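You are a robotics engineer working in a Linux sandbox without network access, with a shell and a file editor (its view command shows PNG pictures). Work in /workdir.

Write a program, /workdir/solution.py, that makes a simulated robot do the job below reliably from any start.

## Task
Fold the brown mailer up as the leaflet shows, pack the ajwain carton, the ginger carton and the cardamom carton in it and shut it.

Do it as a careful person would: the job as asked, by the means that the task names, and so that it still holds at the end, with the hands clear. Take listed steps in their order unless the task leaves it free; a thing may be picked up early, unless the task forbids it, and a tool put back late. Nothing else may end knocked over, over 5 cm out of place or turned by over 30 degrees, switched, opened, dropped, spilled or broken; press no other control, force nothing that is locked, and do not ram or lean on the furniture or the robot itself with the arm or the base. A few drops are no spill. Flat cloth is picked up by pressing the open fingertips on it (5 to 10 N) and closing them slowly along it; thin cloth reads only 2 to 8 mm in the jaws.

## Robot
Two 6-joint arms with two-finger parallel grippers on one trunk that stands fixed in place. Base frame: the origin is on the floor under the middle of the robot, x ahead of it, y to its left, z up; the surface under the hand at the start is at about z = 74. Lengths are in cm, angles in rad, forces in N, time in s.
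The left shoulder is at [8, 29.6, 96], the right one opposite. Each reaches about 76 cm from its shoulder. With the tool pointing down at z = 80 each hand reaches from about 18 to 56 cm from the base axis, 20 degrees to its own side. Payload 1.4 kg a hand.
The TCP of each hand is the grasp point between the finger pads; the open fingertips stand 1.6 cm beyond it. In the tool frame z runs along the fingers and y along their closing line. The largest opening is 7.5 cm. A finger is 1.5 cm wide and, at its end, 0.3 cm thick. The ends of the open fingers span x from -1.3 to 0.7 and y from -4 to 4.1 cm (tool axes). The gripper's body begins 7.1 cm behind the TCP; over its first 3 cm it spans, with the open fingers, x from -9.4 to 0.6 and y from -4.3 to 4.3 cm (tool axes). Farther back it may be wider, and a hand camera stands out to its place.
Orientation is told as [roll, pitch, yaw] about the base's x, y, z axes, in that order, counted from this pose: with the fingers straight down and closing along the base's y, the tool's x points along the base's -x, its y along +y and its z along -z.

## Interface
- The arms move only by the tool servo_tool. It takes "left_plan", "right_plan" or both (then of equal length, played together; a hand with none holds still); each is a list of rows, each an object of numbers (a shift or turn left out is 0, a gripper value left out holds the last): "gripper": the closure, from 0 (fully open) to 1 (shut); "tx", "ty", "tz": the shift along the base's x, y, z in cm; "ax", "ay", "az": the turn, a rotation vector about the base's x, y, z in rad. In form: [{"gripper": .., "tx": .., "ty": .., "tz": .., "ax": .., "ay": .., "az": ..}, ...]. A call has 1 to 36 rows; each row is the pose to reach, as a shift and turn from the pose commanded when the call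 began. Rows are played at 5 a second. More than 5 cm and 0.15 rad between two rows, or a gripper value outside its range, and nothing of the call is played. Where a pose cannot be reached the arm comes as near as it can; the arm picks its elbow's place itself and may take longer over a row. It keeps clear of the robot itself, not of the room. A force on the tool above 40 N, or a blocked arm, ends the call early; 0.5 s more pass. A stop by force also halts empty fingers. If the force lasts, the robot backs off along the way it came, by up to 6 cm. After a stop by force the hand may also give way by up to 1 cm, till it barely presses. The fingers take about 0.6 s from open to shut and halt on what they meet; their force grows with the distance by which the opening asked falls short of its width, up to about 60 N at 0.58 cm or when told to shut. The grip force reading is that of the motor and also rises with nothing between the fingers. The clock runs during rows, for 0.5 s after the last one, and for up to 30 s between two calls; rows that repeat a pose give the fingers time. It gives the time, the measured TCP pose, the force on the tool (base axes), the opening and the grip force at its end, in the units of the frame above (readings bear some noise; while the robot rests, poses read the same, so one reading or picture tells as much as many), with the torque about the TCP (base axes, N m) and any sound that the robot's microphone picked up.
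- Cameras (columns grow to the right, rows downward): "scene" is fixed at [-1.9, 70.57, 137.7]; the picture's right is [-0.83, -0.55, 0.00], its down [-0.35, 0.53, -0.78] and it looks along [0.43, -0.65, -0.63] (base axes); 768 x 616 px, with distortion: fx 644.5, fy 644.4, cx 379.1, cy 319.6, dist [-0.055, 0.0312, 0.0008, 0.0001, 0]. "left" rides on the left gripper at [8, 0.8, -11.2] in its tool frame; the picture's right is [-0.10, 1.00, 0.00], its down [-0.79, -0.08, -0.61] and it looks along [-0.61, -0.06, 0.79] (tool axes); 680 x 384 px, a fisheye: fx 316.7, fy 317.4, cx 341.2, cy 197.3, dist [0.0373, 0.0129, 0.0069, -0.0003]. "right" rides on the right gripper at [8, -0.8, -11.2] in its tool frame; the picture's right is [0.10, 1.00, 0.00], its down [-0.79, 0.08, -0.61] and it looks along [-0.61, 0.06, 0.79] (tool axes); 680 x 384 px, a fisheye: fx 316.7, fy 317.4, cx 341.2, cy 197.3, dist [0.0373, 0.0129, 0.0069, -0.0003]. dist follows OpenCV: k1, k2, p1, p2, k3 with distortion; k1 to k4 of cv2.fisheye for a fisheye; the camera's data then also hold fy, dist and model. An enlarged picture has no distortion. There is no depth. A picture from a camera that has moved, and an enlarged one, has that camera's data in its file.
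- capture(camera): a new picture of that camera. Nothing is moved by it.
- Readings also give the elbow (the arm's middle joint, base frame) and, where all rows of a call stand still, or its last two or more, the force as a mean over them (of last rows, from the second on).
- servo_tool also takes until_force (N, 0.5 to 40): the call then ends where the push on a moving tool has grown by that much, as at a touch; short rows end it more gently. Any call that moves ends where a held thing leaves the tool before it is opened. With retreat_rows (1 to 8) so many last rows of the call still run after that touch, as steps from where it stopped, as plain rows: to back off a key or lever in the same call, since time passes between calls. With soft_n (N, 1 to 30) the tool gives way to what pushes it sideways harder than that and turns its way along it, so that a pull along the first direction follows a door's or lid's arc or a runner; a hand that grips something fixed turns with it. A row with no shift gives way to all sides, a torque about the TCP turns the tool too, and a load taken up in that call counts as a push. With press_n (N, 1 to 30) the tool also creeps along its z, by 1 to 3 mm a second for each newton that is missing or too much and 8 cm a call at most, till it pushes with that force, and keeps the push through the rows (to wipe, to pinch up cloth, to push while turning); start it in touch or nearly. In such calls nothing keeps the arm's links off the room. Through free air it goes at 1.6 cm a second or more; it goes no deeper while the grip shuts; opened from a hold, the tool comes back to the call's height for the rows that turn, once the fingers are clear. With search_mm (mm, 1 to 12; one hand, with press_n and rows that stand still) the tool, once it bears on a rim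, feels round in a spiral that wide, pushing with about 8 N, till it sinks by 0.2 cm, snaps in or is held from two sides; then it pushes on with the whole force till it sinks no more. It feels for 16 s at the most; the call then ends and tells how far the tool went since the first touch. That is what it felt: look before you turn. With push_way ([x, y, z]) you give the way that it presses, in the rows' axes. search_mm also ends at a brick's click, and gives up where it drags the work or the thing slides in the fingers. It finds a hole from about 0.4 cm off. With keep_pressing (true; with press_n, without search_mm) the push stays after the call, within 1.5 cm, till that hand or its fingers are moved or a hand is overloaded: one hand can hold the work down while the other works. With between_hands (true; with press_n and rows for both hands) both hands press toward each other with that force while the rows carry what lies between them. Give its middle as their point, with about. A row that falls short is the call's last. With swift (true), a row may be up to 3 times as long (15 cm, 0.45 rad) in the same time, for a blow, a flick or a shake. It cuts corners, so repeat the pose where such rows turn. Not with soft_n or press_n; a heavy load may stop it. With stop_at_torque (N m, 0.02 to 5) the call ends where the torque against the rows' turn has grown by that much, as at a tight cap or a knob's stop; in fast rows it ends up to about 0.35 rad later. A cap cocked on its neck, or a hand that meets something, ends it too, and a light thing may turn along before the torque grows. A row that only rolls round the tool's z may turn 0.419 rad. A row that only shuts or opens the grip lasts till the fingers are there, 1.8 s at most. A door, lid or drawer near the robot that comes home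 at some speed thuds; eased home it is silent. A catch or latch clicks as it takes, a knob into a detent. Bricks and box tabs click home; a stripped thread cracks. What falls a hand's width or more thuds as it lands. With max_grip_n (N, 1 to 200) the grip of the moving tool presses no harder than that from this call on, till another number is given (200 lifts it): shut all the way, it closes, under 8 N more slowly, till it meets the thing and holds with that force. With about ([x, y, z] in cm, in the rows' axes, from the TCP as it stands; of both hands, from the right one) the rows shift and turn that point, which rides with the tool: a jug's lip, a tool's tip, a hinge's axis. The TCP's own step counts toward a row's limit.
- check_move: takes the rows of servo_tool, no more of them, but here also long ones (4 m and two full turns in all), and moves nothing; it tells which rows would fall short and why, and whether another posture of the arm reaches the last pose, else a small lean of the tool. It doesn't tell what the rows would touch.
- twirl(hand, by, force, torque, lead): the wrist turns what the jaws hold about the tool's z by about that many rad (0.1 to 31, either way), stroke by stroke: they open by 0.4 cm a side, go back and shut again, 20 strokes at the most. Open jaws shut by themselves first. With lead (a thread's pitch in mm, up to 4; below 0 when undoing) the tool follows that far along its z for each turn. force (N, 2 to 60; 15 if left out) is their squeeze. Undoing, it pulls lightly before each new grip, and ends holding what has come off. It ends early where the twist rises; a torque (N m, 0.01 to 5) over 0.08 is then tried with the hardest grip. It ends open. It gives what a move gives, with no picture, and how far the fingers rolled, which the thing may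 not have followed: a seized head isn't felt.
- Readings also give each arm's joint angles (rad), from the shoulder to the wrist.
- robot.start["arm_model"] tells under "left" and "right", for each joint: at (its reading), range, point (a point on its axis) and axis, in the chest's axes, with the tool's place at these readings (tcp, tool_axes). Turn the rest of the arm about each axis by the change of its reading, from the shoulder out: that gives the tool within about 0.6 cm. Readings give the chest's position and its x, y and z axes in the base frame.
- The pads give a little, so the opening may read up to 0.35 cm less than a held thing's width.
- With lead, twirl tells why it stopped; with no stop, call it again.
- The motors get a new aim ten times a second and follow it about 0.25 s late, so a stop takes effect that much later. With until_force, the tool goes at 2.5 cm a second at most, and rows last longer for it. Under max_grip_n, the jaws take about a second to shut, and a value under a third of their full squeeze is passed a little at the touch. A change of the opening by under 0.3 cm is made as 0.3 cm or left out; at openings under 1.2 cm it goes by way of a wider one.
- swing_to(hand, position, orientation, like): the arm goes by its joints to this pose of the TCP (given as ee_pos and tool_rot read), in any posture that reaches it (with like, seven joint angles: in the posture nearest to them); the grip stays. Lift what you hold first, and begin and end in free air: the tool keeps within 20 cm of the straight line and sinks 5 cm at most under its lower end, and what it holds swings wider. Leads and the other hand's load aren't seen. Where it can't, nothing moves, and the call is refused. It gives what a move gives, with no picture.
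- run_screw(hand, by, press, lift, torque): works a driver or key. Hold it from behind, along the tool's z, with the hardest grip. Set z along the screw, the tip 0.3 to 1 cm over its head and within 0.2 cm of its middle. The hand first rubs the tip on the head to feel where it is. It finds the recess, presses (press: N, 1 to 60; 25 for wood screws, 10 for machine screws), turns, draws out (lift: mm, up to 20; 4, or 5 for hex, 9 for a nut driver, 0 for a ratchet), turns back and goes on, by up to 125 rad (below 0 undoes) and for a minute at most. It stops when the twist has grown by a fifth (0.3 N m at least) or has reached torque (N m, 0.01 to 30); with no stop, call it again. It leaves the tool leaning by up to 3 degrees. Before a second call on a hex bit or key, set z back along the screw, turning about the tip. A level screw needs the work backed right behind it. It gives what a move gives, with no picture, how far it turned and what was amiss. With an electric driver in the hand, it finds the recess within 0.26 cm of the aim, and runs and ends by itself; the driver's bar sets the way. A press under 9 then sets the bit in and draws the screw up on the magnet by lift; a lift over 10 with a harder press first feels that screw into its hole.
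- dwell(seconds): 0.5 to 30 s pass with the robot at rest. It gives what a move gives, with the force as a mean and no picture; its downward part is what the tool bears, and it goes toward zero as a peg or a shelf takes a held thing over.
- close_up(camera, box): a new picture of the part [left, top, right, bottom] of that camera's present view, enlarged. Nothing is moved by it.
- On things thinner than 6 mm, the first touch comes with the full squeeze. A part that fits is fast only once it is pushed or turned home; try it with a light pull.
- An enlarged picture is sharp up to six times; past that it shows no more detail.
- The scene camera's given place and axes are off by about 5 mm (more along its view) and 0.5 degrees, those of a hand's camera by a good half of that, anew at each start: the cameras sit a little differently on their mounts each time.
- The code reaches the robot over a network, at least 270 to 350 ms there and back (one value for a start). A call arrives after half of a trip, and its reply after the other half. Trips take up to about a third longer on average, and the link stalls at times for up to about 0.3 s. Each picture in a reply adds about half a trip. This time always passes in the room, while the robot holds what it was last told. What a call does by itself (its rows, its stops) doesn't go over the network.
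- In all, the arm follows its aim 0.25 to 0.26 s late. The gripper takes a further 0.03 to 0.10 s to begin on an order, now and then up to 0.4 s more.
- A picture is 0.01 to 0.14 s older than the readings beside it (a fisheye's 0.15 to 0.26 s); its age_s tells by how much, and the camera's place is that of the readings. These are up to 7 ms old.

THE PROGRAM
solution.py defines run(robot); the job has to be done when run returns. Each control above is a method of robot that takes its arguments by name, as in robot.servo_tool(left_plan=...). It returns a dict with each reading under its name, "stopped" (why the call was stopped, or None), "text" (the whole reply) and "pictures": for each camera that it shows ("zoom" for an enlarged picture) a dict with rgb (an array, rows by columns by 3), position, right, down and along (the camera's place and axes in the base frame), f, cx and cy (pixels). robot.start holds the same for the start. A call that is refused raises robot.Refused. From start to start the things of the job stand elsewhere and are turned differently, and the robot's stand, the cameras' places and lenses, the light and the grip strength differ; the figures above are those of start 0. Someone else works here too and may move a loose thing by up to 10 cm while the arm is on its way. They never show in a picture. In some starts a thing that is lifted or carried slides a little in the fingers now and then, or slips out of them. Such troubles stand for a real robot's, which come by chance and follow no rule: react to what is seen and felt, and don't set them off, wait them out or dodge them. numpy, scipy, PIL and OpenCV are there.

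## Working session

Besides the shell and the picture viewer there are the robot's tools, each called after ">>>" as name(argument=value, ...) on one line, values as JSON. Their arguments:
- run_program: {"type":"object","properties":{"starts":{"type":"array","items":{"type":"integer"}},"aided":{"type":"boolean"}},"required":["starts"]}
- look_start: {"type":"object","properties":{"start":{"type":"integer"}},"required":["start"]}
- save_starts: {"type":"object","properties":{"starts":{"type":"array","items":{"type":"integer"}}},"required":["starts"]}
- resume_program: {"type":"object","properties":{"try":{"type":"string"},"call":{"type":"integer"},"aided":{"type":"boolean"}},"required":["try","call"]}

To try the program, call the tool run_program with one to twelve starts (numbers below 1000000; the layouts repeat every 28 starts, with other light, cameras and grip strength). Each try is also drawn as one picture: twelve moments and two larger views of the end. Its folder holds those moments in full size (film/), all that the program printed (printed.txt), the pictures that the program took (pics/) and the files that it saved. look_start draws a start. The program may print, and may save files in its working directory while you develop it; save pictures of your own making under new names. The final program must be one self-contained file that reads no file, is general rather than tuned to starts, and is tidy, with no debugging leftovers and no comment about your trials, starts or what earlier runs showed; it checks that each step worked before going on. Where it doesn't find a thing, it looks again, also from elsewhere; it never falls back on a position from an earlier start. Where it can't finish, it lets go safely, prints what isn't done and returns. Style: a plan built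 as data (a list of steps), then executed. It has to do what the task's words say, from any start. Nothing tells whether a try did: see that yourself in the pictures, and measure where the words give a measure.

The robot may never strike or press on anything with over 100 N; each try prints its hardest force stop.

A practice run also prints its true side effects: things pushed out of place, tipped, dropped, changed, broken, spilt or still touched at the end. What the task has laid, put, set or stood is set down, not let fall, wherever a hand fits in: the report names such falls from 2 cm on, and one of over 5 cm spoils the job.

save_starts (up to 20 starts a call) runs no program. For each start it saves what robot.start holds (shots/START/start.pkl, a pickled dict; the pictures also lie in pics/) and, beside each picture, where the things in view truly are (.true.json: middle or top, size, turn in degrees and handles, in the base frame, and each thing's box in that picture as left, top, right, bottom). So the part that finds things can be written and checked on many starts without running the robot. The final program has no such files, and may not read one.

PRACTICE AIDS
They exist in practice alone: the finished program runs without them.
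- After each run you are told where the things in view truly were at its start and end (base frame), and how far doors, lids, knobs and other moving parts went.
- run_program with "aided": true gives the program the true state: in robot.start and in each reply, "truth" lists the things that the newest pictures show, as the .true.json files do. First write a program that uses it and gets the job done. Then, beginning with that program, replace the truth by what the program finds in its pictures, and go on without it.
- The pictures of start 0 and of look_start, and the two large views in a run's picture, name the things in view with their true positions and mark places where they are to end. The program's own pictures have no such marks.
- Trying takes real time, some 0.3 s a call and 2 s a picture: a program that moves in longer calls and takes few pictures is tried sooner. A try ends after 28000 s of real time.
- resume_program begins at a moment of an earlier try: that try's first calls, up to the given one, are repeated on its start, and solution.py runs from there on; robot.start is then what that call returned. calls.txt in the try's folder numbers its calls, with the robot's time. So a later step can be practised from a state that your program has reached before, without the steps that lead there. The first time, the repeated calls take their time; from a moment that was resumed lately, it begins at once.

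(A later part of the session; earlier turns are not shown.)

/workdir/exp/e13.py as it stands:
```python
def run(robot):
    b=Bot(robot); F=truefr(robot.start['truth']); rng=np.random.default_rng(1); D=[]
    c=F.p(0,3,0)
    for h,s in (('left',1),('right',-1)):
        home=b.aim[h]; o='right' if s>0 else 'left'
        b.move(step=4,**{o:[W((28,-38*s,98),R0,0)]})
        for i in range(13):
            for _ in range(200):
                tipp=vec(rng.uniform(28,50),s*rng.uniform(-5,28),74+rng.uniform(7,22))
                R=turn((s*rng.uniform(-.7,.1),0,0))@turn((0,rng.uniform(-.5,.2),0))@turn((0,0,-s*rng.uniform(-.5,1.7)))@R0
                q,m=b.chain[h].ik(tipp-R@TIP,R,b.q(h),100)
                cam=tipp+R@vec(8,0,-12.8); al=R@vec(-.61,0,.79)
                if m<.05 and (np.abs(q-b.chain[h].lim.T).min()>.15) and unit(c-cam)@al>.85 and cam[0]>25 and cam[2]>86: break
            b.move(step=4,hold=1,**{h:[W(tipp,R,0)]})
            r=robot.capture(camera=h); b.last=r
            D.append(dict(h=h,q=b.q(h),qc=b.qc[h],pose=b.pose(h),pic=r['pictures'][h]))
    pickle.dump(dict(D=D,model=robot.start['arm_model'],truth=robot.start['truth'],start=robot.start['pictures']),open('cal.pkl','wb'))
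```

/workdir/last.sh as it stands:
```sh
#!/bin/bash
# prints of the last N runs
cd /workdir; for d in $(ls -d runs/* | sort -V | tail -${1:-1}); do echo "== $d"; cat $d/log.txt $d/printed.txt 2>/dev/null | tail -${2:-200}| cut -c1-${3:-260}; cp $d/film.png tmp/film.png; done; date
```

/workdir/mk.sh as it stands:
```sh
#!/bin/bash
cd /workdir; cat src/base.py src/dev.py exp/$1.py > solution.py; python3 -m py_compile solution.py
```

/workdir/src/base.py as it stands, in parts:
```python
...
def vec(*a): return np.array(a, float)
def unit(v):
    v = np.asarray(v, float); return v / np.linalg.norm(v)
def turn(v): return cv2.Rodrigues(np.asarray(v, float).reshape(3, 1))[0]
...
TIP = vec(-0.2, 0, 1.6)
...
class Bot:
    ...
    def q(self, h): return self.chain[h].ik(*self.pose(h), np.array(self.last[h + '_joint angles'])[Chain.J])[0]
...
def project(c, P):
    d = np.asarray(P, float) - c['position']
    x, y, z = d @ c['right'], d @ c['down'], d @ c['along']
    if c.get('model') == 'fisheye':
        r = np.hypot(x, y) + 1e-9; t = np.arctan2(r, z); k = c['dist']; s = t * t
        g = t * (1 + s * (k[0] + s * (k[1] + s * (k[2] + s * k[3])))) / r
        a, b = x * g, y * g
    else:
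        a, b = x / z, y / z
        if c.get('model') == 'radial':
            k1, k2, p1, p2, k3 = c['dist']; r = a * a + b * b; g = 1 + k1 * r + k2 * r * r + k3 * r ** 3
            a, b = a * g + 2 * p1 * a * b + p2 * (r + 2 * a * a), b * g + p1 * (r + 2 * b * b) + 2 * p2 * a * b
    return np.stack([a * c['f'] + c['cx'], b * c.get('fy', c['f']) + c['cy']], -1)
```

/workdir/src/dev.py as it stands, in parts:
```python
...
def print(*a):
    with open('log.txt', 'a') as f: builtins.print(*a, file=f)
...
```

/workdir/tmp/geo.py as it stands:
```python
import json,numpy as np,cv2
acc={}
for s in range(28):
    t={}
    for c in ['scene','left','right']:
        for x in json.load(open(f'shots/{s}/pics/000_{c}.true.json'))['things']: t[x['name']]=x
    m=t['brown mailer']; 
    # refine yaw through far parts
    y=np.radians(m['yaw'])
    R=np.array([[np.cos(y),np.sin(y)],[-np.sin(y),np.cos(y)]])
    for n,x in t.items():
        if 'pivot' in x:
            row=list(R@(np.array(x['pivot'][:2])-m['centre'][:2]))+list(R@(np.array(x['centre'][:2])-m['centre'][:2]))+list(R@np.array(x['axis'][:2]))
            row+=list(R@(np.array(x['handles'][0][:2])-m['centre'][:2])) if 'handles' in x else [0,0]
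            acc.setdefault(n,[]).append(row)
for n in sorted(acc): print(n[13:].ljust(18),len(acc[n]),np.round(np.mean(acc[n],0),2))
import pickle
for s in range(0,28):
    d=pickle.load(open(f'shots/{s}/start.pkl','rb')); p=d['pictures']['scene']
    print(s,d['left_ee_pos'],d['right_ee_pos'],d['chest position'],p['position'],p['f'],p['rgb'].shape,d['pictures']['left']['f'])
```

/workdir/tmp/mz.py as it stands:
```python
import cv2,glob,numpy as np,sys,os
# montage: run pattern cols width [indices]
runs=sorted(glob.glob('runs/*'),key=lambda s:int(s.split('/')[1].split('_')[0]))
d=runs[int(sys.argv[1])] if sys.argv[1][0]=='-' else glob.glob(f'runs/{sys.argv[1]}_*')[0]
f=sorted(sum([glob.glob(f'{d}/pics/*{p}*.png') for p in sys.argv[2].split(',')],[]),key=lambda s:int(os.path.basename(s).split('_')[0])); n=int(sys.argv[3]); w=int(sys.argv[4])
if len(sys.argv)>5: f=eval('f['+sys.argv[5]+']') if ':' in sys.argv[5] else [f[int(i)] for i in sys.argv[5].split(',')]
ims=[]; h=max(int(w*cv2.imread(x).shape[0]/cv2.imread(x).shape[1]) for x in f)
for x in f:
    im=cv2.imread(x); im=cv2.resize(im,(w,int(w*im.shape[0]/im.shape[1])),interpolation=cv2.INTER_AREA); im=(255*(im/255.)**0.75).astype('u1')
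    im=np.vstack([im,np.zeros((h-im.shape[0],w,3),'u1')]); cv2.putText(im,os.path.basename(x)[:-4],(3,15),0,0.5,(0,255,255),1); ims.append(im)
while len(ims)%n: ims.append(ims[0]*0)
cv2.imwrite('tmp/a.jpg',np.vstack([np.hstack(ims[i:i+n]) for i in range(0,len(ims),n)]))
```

>>> run_program(starts=[10,19], aided=true)

```text
start 10: the program crashed; ended at 5 s after 3 calls; force stops 0; side effects: none; picture: runs/022_start10/film.png
truly, at the start (base frame, cm): brown mailer middle [39.7, -3.9, 74.1], turned -90.0 degrees; ajwain carton middle [54.0, 22.6, 74.8], turned 70.0 degrees; brown mailer inside top [40.1, -3.9, 74.3], turned -90.0 degrees; ginger carton middle [53.2, 43.0, 74.8], turned -74.0 degrees; cardamom carton middle [31.2, -36.4, 74.8], turned -90.0 degrees; brown mailer right front ear middle [30.6, -15.9, 74.1], turned to -0.0 degrees (shut 90.0, open 0.0); brown mailer front wall middle [30.4, -3.9, 74.1], turned to -0.0 degrees (shut 90.0, open 0.0); brown mailer right outer wall middle [39.8, -17.4, 74.1], turned to -0.0 degrees (shut 90.0, open 0.0); brown mailer right wall top middle [39.8, -21.4, 74.1], turned to 0.0 degrees (shut 90.0, open 0.0); brown mailer left front ear middle [30.4, 8.1, 74.1], turned to -0.0 degrees (shut 90.0, open 0.0); brown mailer right inner wall middle [39.8, -25.3, 74.1], turned to 0.0 degrees (shut 90.0, open 0.0); brown mailer left inner wall middle [39.6, 17.5, 74.1], turned to 0.0 degrees (shut 90.0, open 0.0); brown mailer left wall top middle [39.6, 13.6, 74.1], turned to 0.0 degrees (shut 90.0, open 0.0); brown mailer right back ear middle [48.9, -15.8, 74.1], turned to 0.0 degrees (shut 90.0, open 0.0); brown mailer back wall middle [49.0, -3.8, 74.1], turned to -0.0 degrees (shut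 90.0, open 0.0); brown mailer left outer wall middle [39.6, 9.6, 74.1], turned to -0.0 degrees (shut 90.0, open 0.0)
truly, at the end (base frame, cm): brown mailer middle [39.7, -3.9, 74.1], turned -90.0 degrees; ajwain carton middle [54.0, 22.6, 74.8], turned 70.0 degrees; brown mailer inside top [40.1, -3.9, 74.3], turned -90.0 degrees; ginger carton middle [53.2, 43.0, 74.8], turned -74.0 degrees; cardamom carton middle [31.2, -36.4, 74.8], turned -90.0 degrees; brown mailer left back ear middle [48.8, 8.2, 74.1], turned to 0.0 degrees (shut 90.0, open 0.0); brown mailer left outer wall middle [39.6, 9.6, 74.1], turned to -0.0 degrees (shut 90.0, open 0.0); brown mailer left wall top middle [39.6, 13.6, 74.1], turned to 0.0 degrees (shut 90.0, open 0.0); brown mailer left inner wall middle [39.6, 17.5, 74.1], turned to 0.0 degrees (shut 90.0, open 0.0); brown mailer left lid wing middle [58.0, 7.7, 74.1], turned to 0.0 degrees (shut 90.0, open 0.0); brown mailer back wall middle [49.0, -3.8, 74.1], turned to -0.0 degrees (shut 90.0, open 0.0); brown mailer left front ear middle [30.4, 8.1, 74.1], turned to -0.0 degrees (shut 90.0, open 0.0); brown mailer lid middle [58.1, -3.8, 74.1], turned to -0.0 degrees (shut 90.0, open 0.0); brown mailer front wall middle [30.4, -3.9, 74.1], turned to -0.0 degrees (shut 90.0, open 0.0); brown mailer tuck flap middle [66.9, -3.7, 74.1], turned to -0.0 degrees (shut 90.0, open 0.0); brown mailer right inner wall middle [39.8, -25.3, 74.1], turned to 0.0 degrees (shut 90.0, open 0.0)
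truly, parts that move: brown mailer right front ear turns from 90 (shut) to 0 (open) degrees: -0 at the start, -0 to -0 on the way, -0 at the end; brown mailer front wall turns from 90 (shut) to 0 (open) degrees: -0 at the start, -0 to -0 on the way, -0 at the end; brown mailer right outer wall turns from 90 (shut) to 0 (open) degrees: -0 at the start, -0 to -0 on the way, -0 at the end; brown mailer right wall top turns from 90 (shut) to 0 (open) degrees: 0 at the start, 0 to 0 on the way, 0 at the end; brown mailer left front ear turns from 90 (shut) to 0 (open) degrees: -0 at the start, -0 to -0 on the way, -0 at the end; brown mailer right inner wall turns from 90 (shut) to 0 (open) degrees: 0 at the start, 0 to 0 on the way, 0 at the end; brown mailer left inner wall turns from 90 (shut) to 0 (open) degrees: 0 at the start, 0 to 0 on the way, 0 at the end; brown mailer left wall top turns from 90 (shut) to 0 (open) degrees: 0 at the start, 0 to 0 on the way, 0 at the end
Traceback (most recent call last):
  File "solution.py", line 212, in run
    D.append(dict(h=h,q=b.q(h),qc=b.qc[h],pose=b.pose(h),pic=r['pictures'][h]))
                        ~~~^^^
  File "solution.py", line 82, in q
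    def q(self, h): return self.chain[h].ik(*self.pose(h), np.array(self.last[h + '_joint angles'])[Chain.J])[0]
                                             ~~~~~~~~~^^^
  File "solution.py", line 79, in pose
    def pose(self, h): return vec(*self.last[h + '_ee_pos']), rpy(*self.last[h + '_tool_rot'])
                                   ~~~~~~~~~^^^^^^^^^^^^^^^
KeyError: 'left_ee_pos'

start 19: the program crashed; ended at 6 s after 3 calls; force stops 0; side effects: none; picture: runs/022_start19/film.png
truly, at the start (base frame, cm): brown mailer middle [42.3, 3.1, 74.1], turned -17.0 degrees; ajwain carton middle [39.1, 41.8, 74.8], turned 155.0 degrees; brown mailer inside top [42.4, 3.5, 74.3], turned -17.0 degrees; ginger carton middle [58.1, 36.8, 74.8], turned 127.0 degrees; cardamom carton middle [41.8, -30.4, 74.8], turned -180.0 degrees; brown mailer left lid wing middle [36.9, 24.1, 74.1], turned to 0.0 degrees (shut 90.0, open 0.0); brown mailer left back ear middle [33.5, 15.4, 74.1], turned to 0.0 degrees (shut 90.0, open 0.0); brown mailer lid middle [47.8, 20.7, 74.1], turned to -0.0 degrees (shut 90.0, open 0.0); brown mailer left outer wall middle [29.4, 7.2, 74.1], turned to -0.0 degrees (shut 90.0, open 0.0); brown mailer back wall middle [45.1, 12.0, 74.1], turned to -0.0 degrees (shut 90.0, open 0.0); brown mailer left wall top middle [25.6, 8.3, 74.1], turned to 0.0 degrees (shut 90.0, open 0.0); brown mailer left inner wall middle [21.8, 9.5, 74.1], turned to 0.0 degrees (shut 90.0, open 0.0); brown mailer tuck flap middle [50.4, 29.1, 74.1], turned to -0.0 degrees (shut 90.0, open 0.0); brown mailer left front ear middle [28.1, -2.0, 74.1], turned to -0.0 degrees (shut 90.0, open 0.0); brown mailer right lid wing middle [58.7, 17.2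, 74.1], turned to 0.0 degrees (shut 90.0, open 0.0); brown mailer right back ear middle [56.5, 8.3, 74.1], turned to 0.0 degrees (shut 90.0, open 0.0)
truly, at the end (base frame, cm): brown mailer middle [42.3, 3.1, 74.1], turned -17.0 degrees; ajwain carton middle [39.1, 41.8, 74.8], turned 155.0 degrees; brown mailer inside top [42.4, 3.5, 74.3], turned -17.0 degrees; ginger carton middle [58.1, 36.8, 74.8], turned 127.0 degrees; cardamom carton middle [41.8, -30.4, 74.8], turned -180.0 degrees; brown mailer lid middle [47.8, 20.7, 74.1], turned to -0.0 degrees (shut 90.0, open 0.0); brown mailer back wall middle [45.1, 12.0, 74.1], turned to -0.0 degrees (shut 90.0, open 0.0); brown mailer tuck flap middle [50.4, 29.1, 74.1], turned to -0.0 degrees (shut 90.0, open 0.0); brown mailer right lid wing middle [58.7, 17.2, 74.1], turned to 0.0 degrees (shut 90.0, open 0.0); brown mailer left lid wing middle [36.9, 24.1, 74.1], turned to 0.0 degrees (shut 90.0, open 0.0); brown mailer right back ear middle [56.5, 8.3, 74.1], turned to 0.0 degrees (shut 90.0, open 0.0); brown mailer left back ear middle [33.5, 15.4, 74.1], turned to 0.0 degrees (shut 90.0, open 0.0); brown mailer right outer wall middle [55.2, -0.9, 74.1], turned to -0.0 degrees (shut 90.0, open 0.0); brown mailer left outer wall middle [29.4, 7.2, 74.1], turned to -0.0 degrees (shut 90.0, open 0.0); brown mailer right wall top middle [59.0, -2.1, 74.1], turned to 0.0 degrees (shut 90.0, open 0.0); brown mailer left wall top middle [25.6, 8.3, 74.1], turned to 0.0 degrees (shut 90.0, open 0.0)
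truly, parts that move: brown mailer left lid wing turns from 90 (shut) to 0 (open) degrees: 0 at the start, 0 to 0 on the way, 0 at the end; brown mailer left back ear turns from 90 (shut) to 0 (open) degrees: 0 at the start, 0 to 0 on the way, 0 at the end; brown mailer lid turns from 90 (shut) to 0 (open) degrees: -0 at the start, -0 to -0 on the way, -0 at the end; brown mailer left outer wall turns from 90 (shut) to 0 (open) degrees: -0 at the start, -0 to -0 on the way, -0 at the end; brown mailer back wall turns from 90 (shut) to 0 (open) degrees: -0 at the start, -0 to -0 on the way, -0 at the end; brown mailer left wall top turns from 90 (shut) to 0 (open) degrees: 0 at the start, 0 to 0 on the way, 0 at the end; brown mailer left inner wall turns from 90 (shut) to 0 (open) degrees: 0 at the start, 0 to 0 on the way, 0 at the end; brown mailer tuck flap turns from 90 (shut) to 0 (open) degrees: -0 at the start, -0 to -0 on the way, -0 at the end
Traceback (most recent call last):
  File "solution.py", line 212, in run
    D.append(dict(h=h,q=b.q(h),qc=b.qc[h],pose=b.pose(h),pic=r['pictures'][h]))
                        ~~~^^^
  File "solution.py", line 82, in q
    def q(self, h): return self.chain[h].ik(*self.pose(h), np.array(self.last[h + '_joint angles'])[Chain.J])[0]
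                                             ~~~~~~~~~^^^
  File "solution.py", line 79, in pose
    def pose(self, h): return vec(*self.last[h + '_ee_pos']), rpy(*self.last[h + '_tool_rot'])
                                   ~~~~~~~~~^^^^^^^^^^^^^^^
KeyError: 'left_ee_pos'
```

```bash
cd /workdir && ./last.sh 2; python3 tmp/mz.py -2 left,right 4 400 0:16
```

```text
== runs/022_start10
Traceback (most recent call last):
  File "solution.py", line 212, in run
    D.append(dict(h=h,q=b.q(h),qc=b.qc[h],pose=b.pose(h),pic=r['pictures'][h]))
                        ~~~^^^
  File "solution.py", line 82, in q
    def q(self, h): return self.chain[h].ik(*self.pose(h), np.array(self.last[h + '_joint angles'])[Chain.J])[0]
                                             ~~~~~~~~~^^^
  File "solution.py", line 79, in pose
    def pose(self, h): return vec(*self.last[h + '_ee_pos']), rpy(*self.last[h + '_tool_rot'])
                                   ~~~~~~~~~^^^^^^^^^^^^^^^
KeyError: 'left_ee_pos'
== runs/022_start19
Traceback (most recent call last):
  File "solution.py", line 212, in run
    D.append(dict(h=h,q=b.q(h),qc=b.qc[h],pose=b.pose(h),pic=r['pictures'][h]))
                        ~~~^^^
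  File "solution.py", line 82, in q
    def q(self, h): return self.chain[h].ik(*self.pose(h), np.array(self.last[h + '_joint angles'])[Chain.J])[0]
                                             ~~~~~~~~~^^^
  File "solution.py", line 79, in pose
    def pose(self, h): return vec(*self.last[h + '_ee_pos']), rpy(*self.last[h + '_tool_rot'])
                                   ~~~~~~~~~^^^^^^^^^^^^^^^
KeyError: 'left_ee_pos'
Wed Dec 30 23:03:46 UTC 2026
```

View /workdir/tmp/a.jpg

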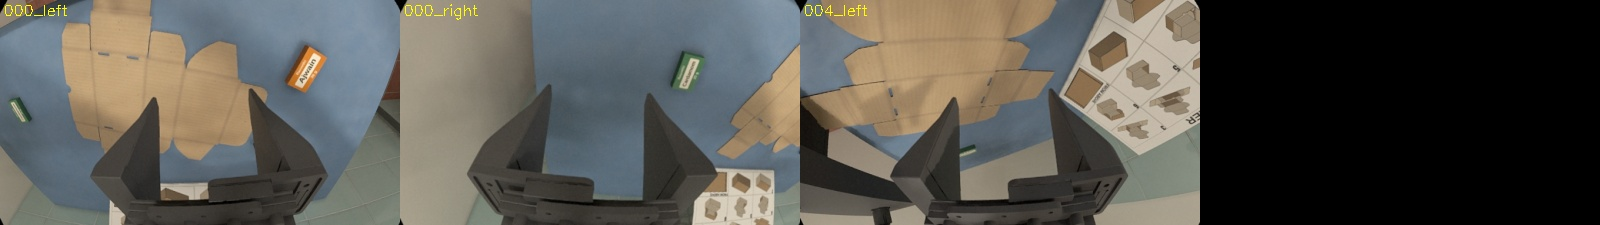

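```bash
cd /workdir && sed -i 's/r=robot.capture(camera=h); b.last=r/r=robot.capture(camera=h)/' exp/e13.py && ./mk.sh e13
```

```text
(no output)
```

>>> run_program(starts=[10,19], aided=true)

```text
start 10: the program ran to its end; ended at 83 s after 54 calls; force stops 0; side effects: none; picture: runs/023_start10/film.png
truly, at the start (base frame, cm): brown mailer middle [39.7, -3.9, 74.1], turned -90.0 degrees; ajwain carton middle [54.0, 22.6, 74.8], turned 70.0 degrees; brown mailer inside top [40.1, -3.9, 74.3], turned -90.0 degrees; ginger carton middle [53.2, 43.0, 74.8], turned -74.0 degrees; cardamom carton middle [31.2, -36.4, 74.8], turned -90.0 degrees; brown mailer right front ear middle [30.6, -15.9, 74.1], turned to -0.0 degrees (shut 90.0, open 0.0); brown mailer front wall middle [30.4, -3.9, 74.1], turned to -0.0 degrees (shut 90.0, open 0.0); brown mailer right outer wall middle [39.8, -17.4, 74.1], turned to -0.0 degrees (shut 90.0, open 0.0); brown mailer right wall top middle [39.8, -21.4, 74.1], turned to 0.0 degrees (shut 90.0, open 0.0); brown mailer left front ear middle [30.4, 8.1, 74.1], turned to -0.0 degrees (shut 90.0, open 0.0); brown mailer right inner wall middle [39.8, -25.3, 74.1], turned to 0.0 degrees (shut 90.0, open 0.0); brown mailer left inner wall middle [39.6, 17.5, 74.1], turned to 0.0 degrees (shut 90.0, open 0.0); brown mailer left wall top middle [39.6, 13.6, 74.1], turned to 0.0 degrees (shut 90.0, open 0.0); brown mailer right back ear middle [48.9, -15.8, 74.1], turned to 0.0 degrees (shut 90.0, open 0.0); brown mailer back wall middle [49.0, -3.8, 74.1], turned to -0.0 degrees (shut 90.0, open 0.0); brown mailer left outer wall middle [39.6, 9.6, 74.1], turned to -0.0 degrees (shut 90.0, open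 0.0)
truly, at the end (base frame, cm): brown mailer middle [39.7, -3.9, 74.1], turned -90.0 degrees; ajwain carton middle [54.0, 22.6, 74.8], turned 70.0 degrees; brown mailer inside top [40.1, -3.9, 74.3], turned -90.0 degrees; ginger carton middle [53.2, 43.0, 74.8], turned -74.0 degrees; cardamom carton middle [31.2, -36.4, 74.8], turned -90.0 degrees; brown mailer right back ear middle [48.9, -15.8, 74.1], turned to 0.0 degrees (shut 90.0, open 0.0); brown mailer back wall middle [49.0, -3.8, 74.1], turned to -0.0 degrees (shut 90.0, open 0.0); brown mailer right outer wall middle [39.8, -17.4, 74.1], turned to -0.0 degrees (shut 90.0, open 0.0); brown mailer right wall top middle [39.8, -21.4, 74.1], turned to 0.0 degrees (shut 90.0, open 0.0); brown mailer right lid wing middle [58.1, -15.2, 74.1], turned to 0.0 degrees (shut 90.0, open 0.0); brown mailer lid middle [58.1, -3.8, 74.1], turned to -0.0 degrees (shut 90.0, open 0.0); brown mailer right inner wall middle [39.8, -25.3, 74.1], turned to 0.0 degrees (shut 90.0, open 0.0); brown mailer right front ear middle [30.6, -15.9, 74.1], turned to -0.0 degrees (shut 90.0, open 0.0); brown mailer front wall middle [30.4, -3.9, 74.1], turned to -0.0 degrees (shut 90.0, open 0.0); brown mailer left back ear middle [48.8, 8.2, 74.1], turned to 0.0 degrees (shut 90.0, open 0.0); brown mailer left outer wall middle [39.6, 9.6, 74.1], turned to -0.0 degrees (shut 90.0, open 0.0)
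truly, parts that move: brown mailer right front ear turns from 90 (shut) to 0 (open) degrees: -0 at the start, -0 to -0 on the way, -0 at the end; brown mailer front wall turns from 90 (shut) to 0 (open) degrees: -0 at the start, -0 to -0 on the way, -0 at the end; brown mailer right outer wall turns from 90 (shut) to 0 (open) degrees: -0 at the start, -0 to -0 on the way, -0 at the end; brown mailer right wall top turns from 90 (shut) to 0 (open) degrees: 0 at the start, 0 to 0 on the way, 0 at the end; brown mailer left front ear turns from 90 (shut) to 0 (open) degrees: -0 at the start, -0 to -0 on the way, -0 at the end; brown mailer right inner wall turns from 90 (shut) to 0 (open) degrees: 0 at the start, 0 to 0 on the way, 0 at the end; brown mailer left inner wall turns from 90 (shut) to 0 (open) degrees: 0 at the start, 0 to 0 on the way, 0 at the end; brown mailer left wall top turns from 90 (shut) to 0 (open) degrees: 0 at the start, 0 to 0 on the way, 0 at the end

start 19: the program ran to its end; ended at 90 s after 54 calls; force stops 0; side effects: none; picture: runs/023_start19/film.png
truly, at the start (base frame, cm): brown mailer middle [42.3, 3.1, 74.1], turned -17.0 degrees; ajwain carton middle [39.1, 41.8, 74.8], turned 155.0 degrees; brown mailer inside top [42.4, 3.5, 74.3], turned -17.0 degrees; ginger carton middle [58.1, 36.8, 74.8], turned 127.0 degrees; cardamom carton middle [41.8, -30.4, 74.8], turned -180.0 degrees; brown mailer left lid wing middle [36.9, 24.1, 74.1], turned to 0.0 degrees (shut 90.0, open 0.0); brown mailer left back ear middle [33.5, 15.4, 74.1], turned to 0.0 degrees (shut 90.0, open 0.0); brown mailer lid middle [47.8, 20.7, 74.1], turned to -0.0 degrees (shut 90.0, open 0.0); brown mailer left outer wall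 middle [29.4, 7.2, 74.1], turned to -0.0 degrees (shut 90.0, open 0.0); brown mailer back wall middle [45.1, 12.0, 74.1], turned to -0.0 degrees (shut 90.0, open 0.0); brown mailer left wall top middle [25.6, 8.3, 74.1], turned to 0.0 degrees (shut 90.0, open 0.0); brown mailer left inner wall middle [21.8, 9.5, 74.1], turned to 0.0 degrees (shut 90.0, open 0.0); brown mailer tuck flap middle [50.4, 29.1, 74.1], turned to -0.0 degrees (shut 90.0, open 0.0); brown mailer left front ear middle [28.1, -2.0, 74.1], turned to -0.0 degrees (shut 90.0, open 0.0); brown mailer right lid wing middle [58.7, 17.2, 74.1], turned to 0.0 degrees (shut 90.0, open 0.0); brown mailer right back ear middle [56.5, 8.3, 74.1], turned to 0.0 degrees (shut 90.0, open 0.0)
truly, at the end (base frame, cm): brown mailer middle [42.3, 3.1, 74.1], turned -17.0 degrees; ajwain carton middle [39.1, 41.8, 74.8], turned 155.0 degrees; brown mailer inside top [42.4, 3.5, 74.3], turned -17.0 degrees; ginger carton middle [58.1, 36.8, 74.8], turned 127.0 degrees; cardamom carton middle [41.8, -30.4, 74.8], turned -180.0 degrees; brown mailer right front ear middle [51.0, -9.2, 74.1], turned to -0.0 degrees (shut 90.0, open 0.0); brown mailer front wall middle [39.5, -5.7, 74.1], turned to 0.0 degrees (shut 90.0, open 0.0); brown mailer left lid wing middle [36.9, 24.1, 74.1], turned to 0.0 degrees (shut 90.0, open 0.0); brown mailer right outer wall middle [55.2, -0.9, 74.1], turned to -0.0 degrees (shut 90.0, open 0.0); brown mailer left front ear middle [28.1, -2.0, 74.1], turned to -0.0 degrees (shut 90.0, open 0.0); brown mailer right wall top middle [59.0, -2.1, 74.1], turned to 0.0 degrees (shut 90.0, open 0.0); brown mailer right inner wall middle [62.7, -3.3, 74.1], turned to 0.0 degrees (shut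 90.0, open 0.0); brown mailer left back ear middle [33.5, 15.4, 74.1], turned to 0.0 degrees (shut 90.0, open 0.0); brown mailer tuck flap middle [50.4, 29.1, 74.1], turned to -0.0 degrees (shut 90.0, open 0.0); brown mailer lid middle [47.8, 20.7, 74.1], turned to -0.0 degrees (shut 90.0, open 0.0); brown mailer left outer wall middle [29.4, 7.2, 74.1], turned to -0.0 degrees (shut 90.0, open 0.0)
truly, parts that move: brown mailer left lid wing turns from 90 (shut) to 0 (open) degrees: 0 at the start, 0 to 0 on the way, 0 at the end; brown mailer left back ear turns from 90 (shut) to 0 (open) degrees: 0 at the start, 0 to 0 on the way, 0 at the end; brown mailer lid turns from 90 (shut) to 0 (open) degrees: -0 at the start, -0 to -0 on the way, -0 at the end; brown mailer left outer wall turns from 90 (shut) to 0 (open) degrees: -0 at the start, -0 to -0 on the way, -0 at the end; brown mailer back wall turns from 90 (shut) to 0 (open) degrees: -0 at the start, -0 to -0 on the way, -0 at the end; brown mailer left wall top turns from 90 (shut) to 0 (open) degrees: 0 at the start, 0 to 0 on the way, 0 at the end; brown mailer left inner wall turns from 90 (shut) to 0 (open) degrees: 0 at the start, 0 to 0 on the way, 0 at the end; brown mailer tuck flap turns from 90 (shut) to 0 (open) degrees: -0 at the start, -0 to -0 on the way, -0 at the end
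```

```bash
cd /workdir && ./last.sh 2; python3 tmp/mz.py -2 left,right 4 400 2:18
```

```text
== runs/023_start10
== runs/023_start19
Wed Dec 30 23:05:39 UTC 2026
```

View /workdir/tmp/a.jpg

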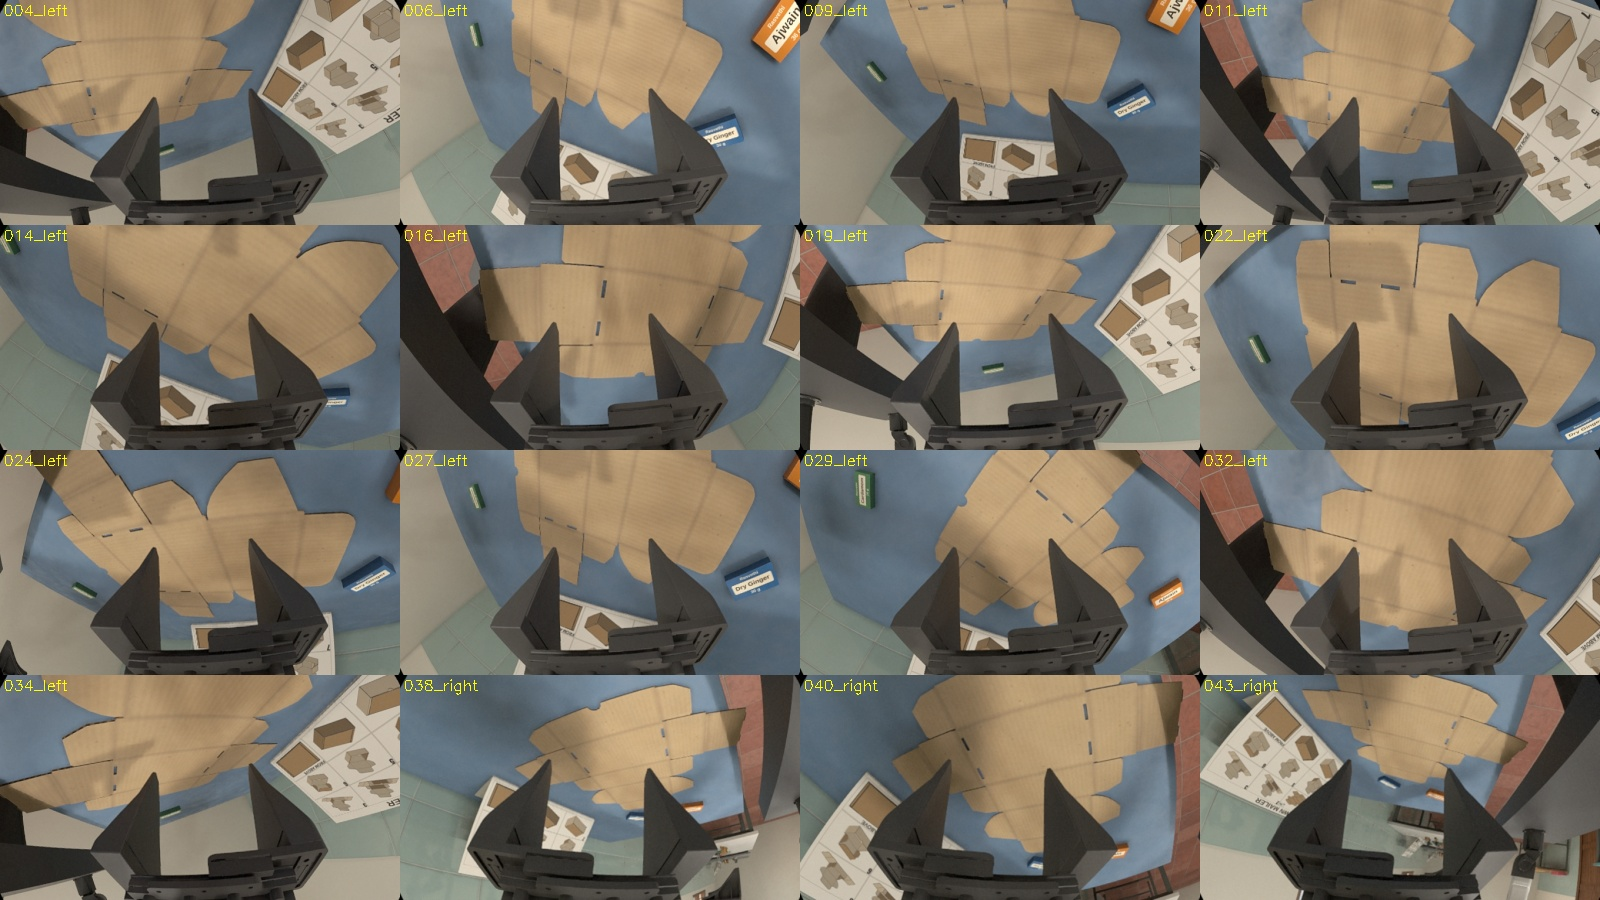

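```bash
cd /workdir && python3 tmp/geo.py 2>/dev/null | head -16; cat > src/model.py <<'E'

# ---- The mailer: panels in the flat blank (u along the box, v toward the lid, cm) ----
TABLE, CARD = 74.0, 0.3
def both(half): return half + [(-u, v) for u, v in half[::-1]]
def blank():
    """name: (parent, a point of the crease, the way from the crease into the panel, outline)"""
    P = {'base': (None, None, None, both([(9.84, -5.65), (9.84, 5.65)])),
         'front': ('base', (0, -5.65), (0, -1), both([(0, -11.9), (.7, -12.2), (1, -12.9), (9.49, -12.9), (9.49, -5.65)])),
         'back': ('base', (0, 5.65), (0, 1), both([(9.49, 5.65), (9.49, 12.96)])),
         'lid': ('back', (0, 12.96), (0, 1), both([(8.72, 12.96), (8.72, 23.91)])),
         'tuck': ('lid', (0, 23.91), (0, 1), both([(8.4, 23.91), (8.4, 28.5), (8.1, 29.5), (7.4, 30.2), (6.4, 30.5)]))}
    ear = [(9.49, 5.9), (14.8, 5.9), (14.8, 11.4), (13.5, 12.7), (9.49, 12.7)]
    for s, side in ((-1, 'left'), (1, 'right')):
        for name, parent, at, outline in (
                ('front ear', 'front', 9.49, [(u, -v) for u, v in ear]),
                ('back ear', 'back', 9.49, ear),
                ('outer', 'base', 9.84, [(9.84, -5.65), (17.14, -5.65), (17.14, 5.65), (9.84, 5.65)]),
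                ('top', side + ' outer', 17.14, [(17.14, -5.3), (17.82, -5.3), (17.82, 5.3), (17.14, 5.3)]),
                ('inner', side + ' top', 17.82, [(17.82, -5.3), (24.8, -5.1), (24.8, 5.1), (17.82, 5.3)]),
                ('wing', 'lid', 8.72, [(8.72, 13.2), (10.5, 13.5), (12.3, 14.4), (13.9, 15.8), (15.2, 17.7), (15.2, 20.9), (8.72, 23.3)])):
            P[side + ' ' + name] = (parent, (s * at, 0), (s, 0), [(s * u, v) for u, v in outline])
    return P
PANELS = blank()

def fold(angles):
    """Each panel's turn and shift from the flat blank, for crease angles in degrees."""
    T = {}
    for name, (parent, at, way, _) in PANELS.items():
        if parent is None:
            T[name] = np.eye(3), np.zeros(3)
            continue
        Q, c = turn(vec(way[1], -way[0], 0) * np.radians(angles.get(name, 0))), vec(*at, CARD / 2)
        R, t = T[parent]
        T[name] = R @ Q, t + R @ (c - Q @ c)
    return T

def inside(poly, pts):
    poly = np.asarray(poly); a, b = poly[:, None], np.roll(poly, -1, 0)[:, None]
    x, y = pts[:, 0], pts[:, 1]
    cut = (a[..., 1] > y) != (b[..., 1] > y)
    at = a[..., 0] + (y - a[..., 1]) * (b[..., 0] - a[..., 0]) / (b[..., 1] - a[..., 1] + 1e-12)
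    return (cut & (x < at)).sum(0) % 2 == 1

def rim(poly, gap):
    """Points along an outline, and the outward normals there."""
    poly = np.asarray(poly, float); nxt = np.roll(poly, -1, 0)
    way = np.sign(np.sum(poly[:, 0] * nxt[:, 1] - poly[:, 1] * nxt[:, 0]))
    P, N = [], []
    for a, b in zip(poly, nxt):
        n = max(1, round(np.linalg.norm(b - a) / gap)); d = unit(b - a)
        P += [a + (b - a) * (i + .5) / n for i in range(n)]; N += [(way * d[1], -way * d[0])] * n
    return np.array(P), np.array(N)
E
cat > tmp/cal1.py <<'E'
import sys,pickle
exec(open('src/base.py').read()); exec(open('src/model.py').read())
np.set_printoptions(precision=2,suppress=True,linewidth=170)
from scipy.optimize import least_squares
P,N=[],[]
for n,(_,_,_,poly) in PANELS.items():
    p,nn=rim(poly,.7); free=~np.any([inside(q[3],p+nn*.8) for q in PANELS.values()],0); P.append(p[free]); N.append(nn[free])
P=np.vstack(P); N=np.vstack(N)
def moved(c,x):
    Q=turn(x[3:]); d=dict(c); d['position']=np.array(c['position'])+x[:3]
    for k in('right','down','along'): d[k]=Q@c[k]
    return d
def edges(img,a,n,rng):
    t=np.arange(-rng-3,rng+3.01,.5); xy=(a[:,None]+n[:,None]*t[None,:,None]).astype('f4')
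    s=cv2.remap(img,xy[...,0],xy[...,1],cv2.INTER_LINEAR).astype(float)
    S=s.sum(-1)+15; ch=(s[...,0]-s[...,2])/S
    k=6; sc=np.minimum(ch[:,:-2*k]-.07,-ch[:,2*k:]-.05)
    d=s[...,0]-s[...,2]; g=d[:,k-1:-k-1]-d[:,k+1:-k+1]
    g=np.where(sc>0,g,0); w=g*np.exp(-(t[k:-k]/rng)**2); i=w.argmax(1); ok=w.max(1)>2
    gg=g*(np.abs(np.arange(g.shape[1])-i[:,None])<=3); off=(np.maximum(gg,0)*t[k:-k]).sum(1)/(np.maximum(gg,0).sum(1)+1e-9)
    return off,ok
def fit(c,o,yaw):
    R=turn((0,0,yaw)); x=np.zeros(6); img=c['rgb']
    cam=(np.array(c['position'])-o)@R; z=np.where(((cam[:2]-P)*N).sum(1)>0,0,CARD)
    X=np.c_[P,z]@R.T+o; X2=np.c_[P+N*.2,z]@R.T+o; X3=np.c_[P+N[:,::-1]*(.2,-.2),z]@R.T+o
    for rng in (40,30,20,12,8,4,3,3):
        cc=moved(c,x); a=project(cc,X); tg=project(cc,X3)-a; n=tg[:,::-1]*(1,-1); n/=np.linalg.norm(n,axis=1)[:,None]; n*=np.sign(((project(cc,X2)-a)*n).sum(1))[:,None]
        off,ok=edges(img,a,n,rng); tgt=a+n*off[:,None]
        f=lambda x:np.r_[((project(moved(c,x),X[ok])-tgt[ok])*n[ok]).sum(1),x[:3]/2,x[3:]/.1]
        r=least_squares(f,x,loss='soft_l1',f_scale=rng/6); x=r.x
    return x,ok.sum(),np.median(np.abs(r.fun))
if __name__=='__main__':
  acc=0;cnt=0
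  for d in sys.argv[1:]:
    C=pickle.load(open(d+'/cal.pkl','rb')); m=[t for t in C['truth'] if t['name']=='brown mailer'][0]
    o=vec(*m['centre'][:2],74); yaw=np.radians(m['yaw']); R=turn((0,0,yaw))
    for e in C['D']:
        c=e['pic']; x,n,res=fit(c,o,yaw); e['x']=x; e['res']=res; e['n']=n
        p,Rt=e['pose']; Q=turn(x[3:]); tp=p+Rt@TIP; dt=np.array(c['position'])+x[:3]+Q@(tp-c['position'])-tp
        print(e['h'][0],n,round(res,2),'tip',dt,'rot',np.degrees(x[3:]),'tool',np.degrees(x[3:]@Rt))
        if res<.6:
            U,V=np.meshgrid(np.arange(-27,27,.05),np.arange(32,-15,-.05)); X=np.stack([U,V,U*0+.2],-1)@R.T+o
            cc=moved(c,x); a=project(cc,X).astype('f4'); im=cv2.remap(c['rgb'],a[...,0],a[...,1],cv2.INTER_LINEAR).astype(float)
            dd=X-cc['position']; dist=np.linalg.norm(dd,axis=-1); ch=(im[...,0]-im[...,2])/(im.sum(-1)+15)
            w=(-dd[...,2]/dist)**4/dist**4*cv2.erode((cv2.blur(np.abs(ch),(9,9))>.06).astype('u1'),np.ones((15,15)))
            acc=acc+im*w[...,None]; cnt=cnt+w
    pickle.dump(C,open(d+'/cal2.pkl','wb'))
  acc=acc+acc[:,::-1]; cnt=cnt+cnt[:,::-1]; im=np.clip(acc/(cnt[...,None]+1e-20)*1.3,0,255).astype('u1')[:,:,::-1].copy(); cv2.imwrite('tmp/ortho.png',im)
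E
python3 tmp/cal1.py runs/023_start10 runs/023_start19
```

```text
back wall          28 [ 0.01  5.66 -0.01  9.32  1.    0.    0.    0.  ]
front wall         22 [ 0.   -5.64 -0.   -9.26 -1.   -0.    0.    0.  ]
left back ear      18 [ -9.5    9.38 -12.05   9.16  -0.     1.   -13.96   8.76]
left front ear     25 [ -9.48  -9.38 -12.01  -9.15  -0.     1.   -13.93  -8.78]
left inner wall    20 [-1.782e+01 -1.000e-02 -2.141e+01 -1.000e-02 -0.000e+00  1.000e+00
 -2.425e+01 -3.000e-02]
left lid wing      13 [ -8.74  18.29 -11.44  18.4   -0.     1.   -14.33  19.44]
left outer wall    24 [ -9.84   0.   -13.51   0.    -0.     1.     0.     0.  ]
left wall top      22 [-1.714e+01 -1.000e-02 -1.749e+01 -0.000e+00 -0.000e+00  1.000e+00
  0.000e+00  0.000e+00]
lid                13 [-3.000e-02  1.296e+01 -1.000e-02  1.846e+01  1.000e+00  0.000e+00
  0.000e+00  0.000e+00]
right back ear     19 [ 9.47  9.39 11.98  9.18  0.   -1.   13.92  8.79]
right front ear    22 [ 9.49 -9.37 12.02 -9.14  0.   -1.   13.95 -8.76]
right inner wall   18 [17.81  0.03 21.4   0.04  0.   -1.   24.23  0.04]
right lid wing     12 [ 8.68 18.27 11.41 18.4   0.   -1.   14.28 19.43]
l 155 0.39 tip [-0.35  0.33 -0.1 ] rot [-0.11  4.44  2.05] tool [ 1.54  1.59 -4.36]
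l 153 0.35 tip [-0.09  1.17 -1.37] rot [1.53 3.87 1.61] tool [ 2.87  1.77 -2.93]
l 220 0.47 tip [-0.22  0.26 -1.25] rot [-2.11  4.22  1.4 ] tool [ 3.07 -0.93 -3.73]
l 139 0.37 tip [-0.15  1.24 -1.1 ] rot [2.01 2.78 2.38] tool [ 2.45  2.3  -2.48]
l 208 0.4 tip [-0.13  0.78 -0.71] rot [-0.11  4.59  1.53] tool [ 2.7   0.64 -3.97]
l 164 0.46 tip [-0.09  1.27 -1.04] rot [0.7  3.65 2.  ] tool [ 2.21  2.2  -2.85]
l 168 0.35 tip [-0.41  0.51 -0.6 ] rot [-0.61  4.57  1.81] tool [ 2.46 -0.33 -4.28]
l 155 0.5 tip [-0.03  0.98 -0.58] rot [1.6  4.03 2.18] tool [-0.06  3.41 -3.45]
l 195 0.44 tip [-0.42  0.39 -0.95] rot [-1.16  3.46  2.38] tool [ 3.28 -0.77 -2.76]
l 149 0.49 tip [-0.08  1.17 -1.31] rot [-0.18  3.05  1.67] tool [ 2.45  1.8  -1.7 ]
l 142 0.41 tip [ 0.2   1.83 -1.19] rot [1.28 2.91 2.07] tool [ 2.97  1.54 -1.78]
l 206 0.38 tip [-0.31  0.45 -1.04] rot [-1.49  3.99  1.62] tool [ 2.89 -0.69 -3.45]
l 159 0.47 tip [ 0.33  0.41 -0.31] rot [0.17 3.89 2.13] tool [ 0.8   3.   -3.17]
r 183 0.43 tip [0.36 0.64 0.37] rot [ 1.3  -2.91 -1.9 ] tool [ 0.84 -3.43  1.12]
r 134 0.48 tip [-0.24  1.46  0.18] rot [ 1.48 -1.91 -2.29] tool [ 0.92 -2.91  1.33]
r 147 0.53 tip [ 0.17  0.2  -0.61] rot [ 0.95 -3.26 -1.7 ] tool [-0.73 -3.73  0.02]
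r 185 0.43 tip [ 0.21  0.95 -0.15] rot [ 1.87 -2.16 -1.98] tool [-2.61 -1.56  1.68]
r 145 0.46 tip [-0.66  1.03 -0.38] rot [ 1.84 -2.94 -2.21] tool [ 2.96 -2.11  1.93]
r 162 0.39 tip [-0.52  0.69  0.97] rot [ 1.58 -2.23 -1.  ] tool [ 2.44 -1.58  0.14]
r 178 0.54 tip [0.02 0.94 0.36] rot [ 2.19 -2.41 -1.85] tool [ 0.6  -3.4   1.45]
r 131 0.5 tip [-0.46  1.59 -0.6 ] rot [ 1.66 -3.28 -2.88] tool [ 1.17 -3.29  3.1 ]
r 155 0.29 tip [-0.4   1.41  0.79] rot [ 1.71 -2.15 -1.39] tool [ 2.06 -2.17  0.73]
r 139 0.21 tip [-0.75  1.74  0.53] rot [ 2.51 -1.29 -1.47] tool [ 1.83 -1.82  1.85]
r 140 0.4 tip [-0.64  0.84 -0.53] rot [ 1.85 -3.23 -2.27] tool [ 3.28 -1.75  2.29]
r 167 0.51 tip [ 0.25  0.86 -0.12] rot [ 1.93 -3.06 -2.25] tool [-0.89 -3.04  2.85]
r 147 0.29 tip [-0.87  1.15  0.05] rot [ 0.83 -2.69 -1.96] tool [ 3.33 -0.73  0.4 ]
l 165 0.42 tip [-0.4   0.36 -0.74] rot [0.72 3.42 0.25] tool [ 3.01  1.18 -1.37]
l 143 0.3 tip [-0.33 -0.51  0.31] rot [-0.05  2.7   0.77] tool [ 0.08  2.01 -1.95]
l 156 0.45 tip [-0.68 -0.3  -0.08] rot [0.37 3.07 1.24] tool [-0.07  2.44 -2.26]
l 153 0.43 tip [-0.56  0.43 -0.01] rot [1.   2.96 0.61] tool [ 2.83  1.24 -0.8 ]
l 142 0.49 tip [-0.27  0.42 -0.64] rot [1.35 3.09 0.88] tool [-2.38  2.24 -1.22]
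l 130 0.44 tip [ 0.16  1.21 -0.15] rot [3.62 2.4  0.45] tool [2.63 3.48 0.29]
l 158 0.38 tip [-0.35  0.5  -0.51] rot [0.87 3.36 0.18] tool [ 2.95  1.21 -1.39]
l 125 0.43 tip [-0.12  0.25  0.08] rot [1.26 2.51 0.51] tool [-0.72  2.37 -1.44]
l 194 0.34 tip [-0.58  0.07 -0.49] rot [0.57 3.08 0.49] tool [ 0.66  2.81 -1.31]
l 138 0.47 tip [-0.26 -0.48  0.31] rot [0.87 3.07 0.84] tool [-0.62  2.42 -2.15]
l 167 0.44 tip [-0.06  1.03 -0.59] rot [2.44 2.16 0.09] tool [-3.11  0.92 -0.32]
l 118 0.47 tip [-0.24  0.58  0.04] rot [1.65 3.   0.08] tool [ 2.89  1.81 -0.34]
l 163 0.4 tip [-0.41  0.15 -1.08] rot [0.53 3.23 0.41] tool [ 2.34  1.37 -1.88]
r 209 0.24 tip [0.41 1.14 0.74] rot [ 0.74 -4.67  1.69] tool [ 1.77 -3.79 -2.78]
r 162 0.52 tip [ 0.28  1.64 -0.24] rot [ 1.64 -3.56  2.1 ] tool [ 1.36 -3.81 -1.87]
r 200 0.31 tip [0.02 1.24 1.12] rot [ 0.66 -4.74  1.78] tool [ 2.81 -2.55 -3.42]
r 155 0.51 tip [0.06 1.66 0.33] rot [ 1.64 -3.31  1.94] tool [ 1.03 -3.82 -1.33]
r 159 0.33 tip [-0.43  1.59  1.13] rot [ 1.5  -3.55  1.78] tool [ 2.83 -2.4  -2.05]
r 74 0.29 tip [ 0.33  1.35 -0.43] rot [ 1.39 -4.05  2.61] tool [ 4.27 -0.89 -2.48]
r 189 0.33 tip [0.22 1.06 0.13] rot [ 0.81 -4.64  2.03] tool [ 3.24 -0.03 -3.98]
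r 169 0.39 tip [0.39 1.09 0.84] rot [ 0.66 -4.58  1.67] tool [ 0.74 -3.44 -3.44]
r 159 0.24 tip [0.61 0.72 0.05] rot [ 0.53 -5.14  1.9 ] tool [-2.12 -2.75 -4.27]
r 167 0.27 tip [0.57 1.26 0.58] rot [ 0.85 -4.01  2.05] tool [ 0.9  -3.89 -2.24]
r 187 0.22 tip [ 0.7   0.05 -0.06] rot [-1.1  -5.17  2.24] tool [ 2.16 -2.59 -4.65]
r 50 0.25 tip [0.47 0.15 0.55] rot [-0.24 -4.69  2.23] tool [ 4.28 -1.02 -2.76]
r 217 0.26 tip [0.43 0.76 0.48] rot [-0.18 -4.95  1.88] tool [ 3.36 -1.11 -3.94]<string>:12: RuntimeWarning: invalid value encountered in divide
```

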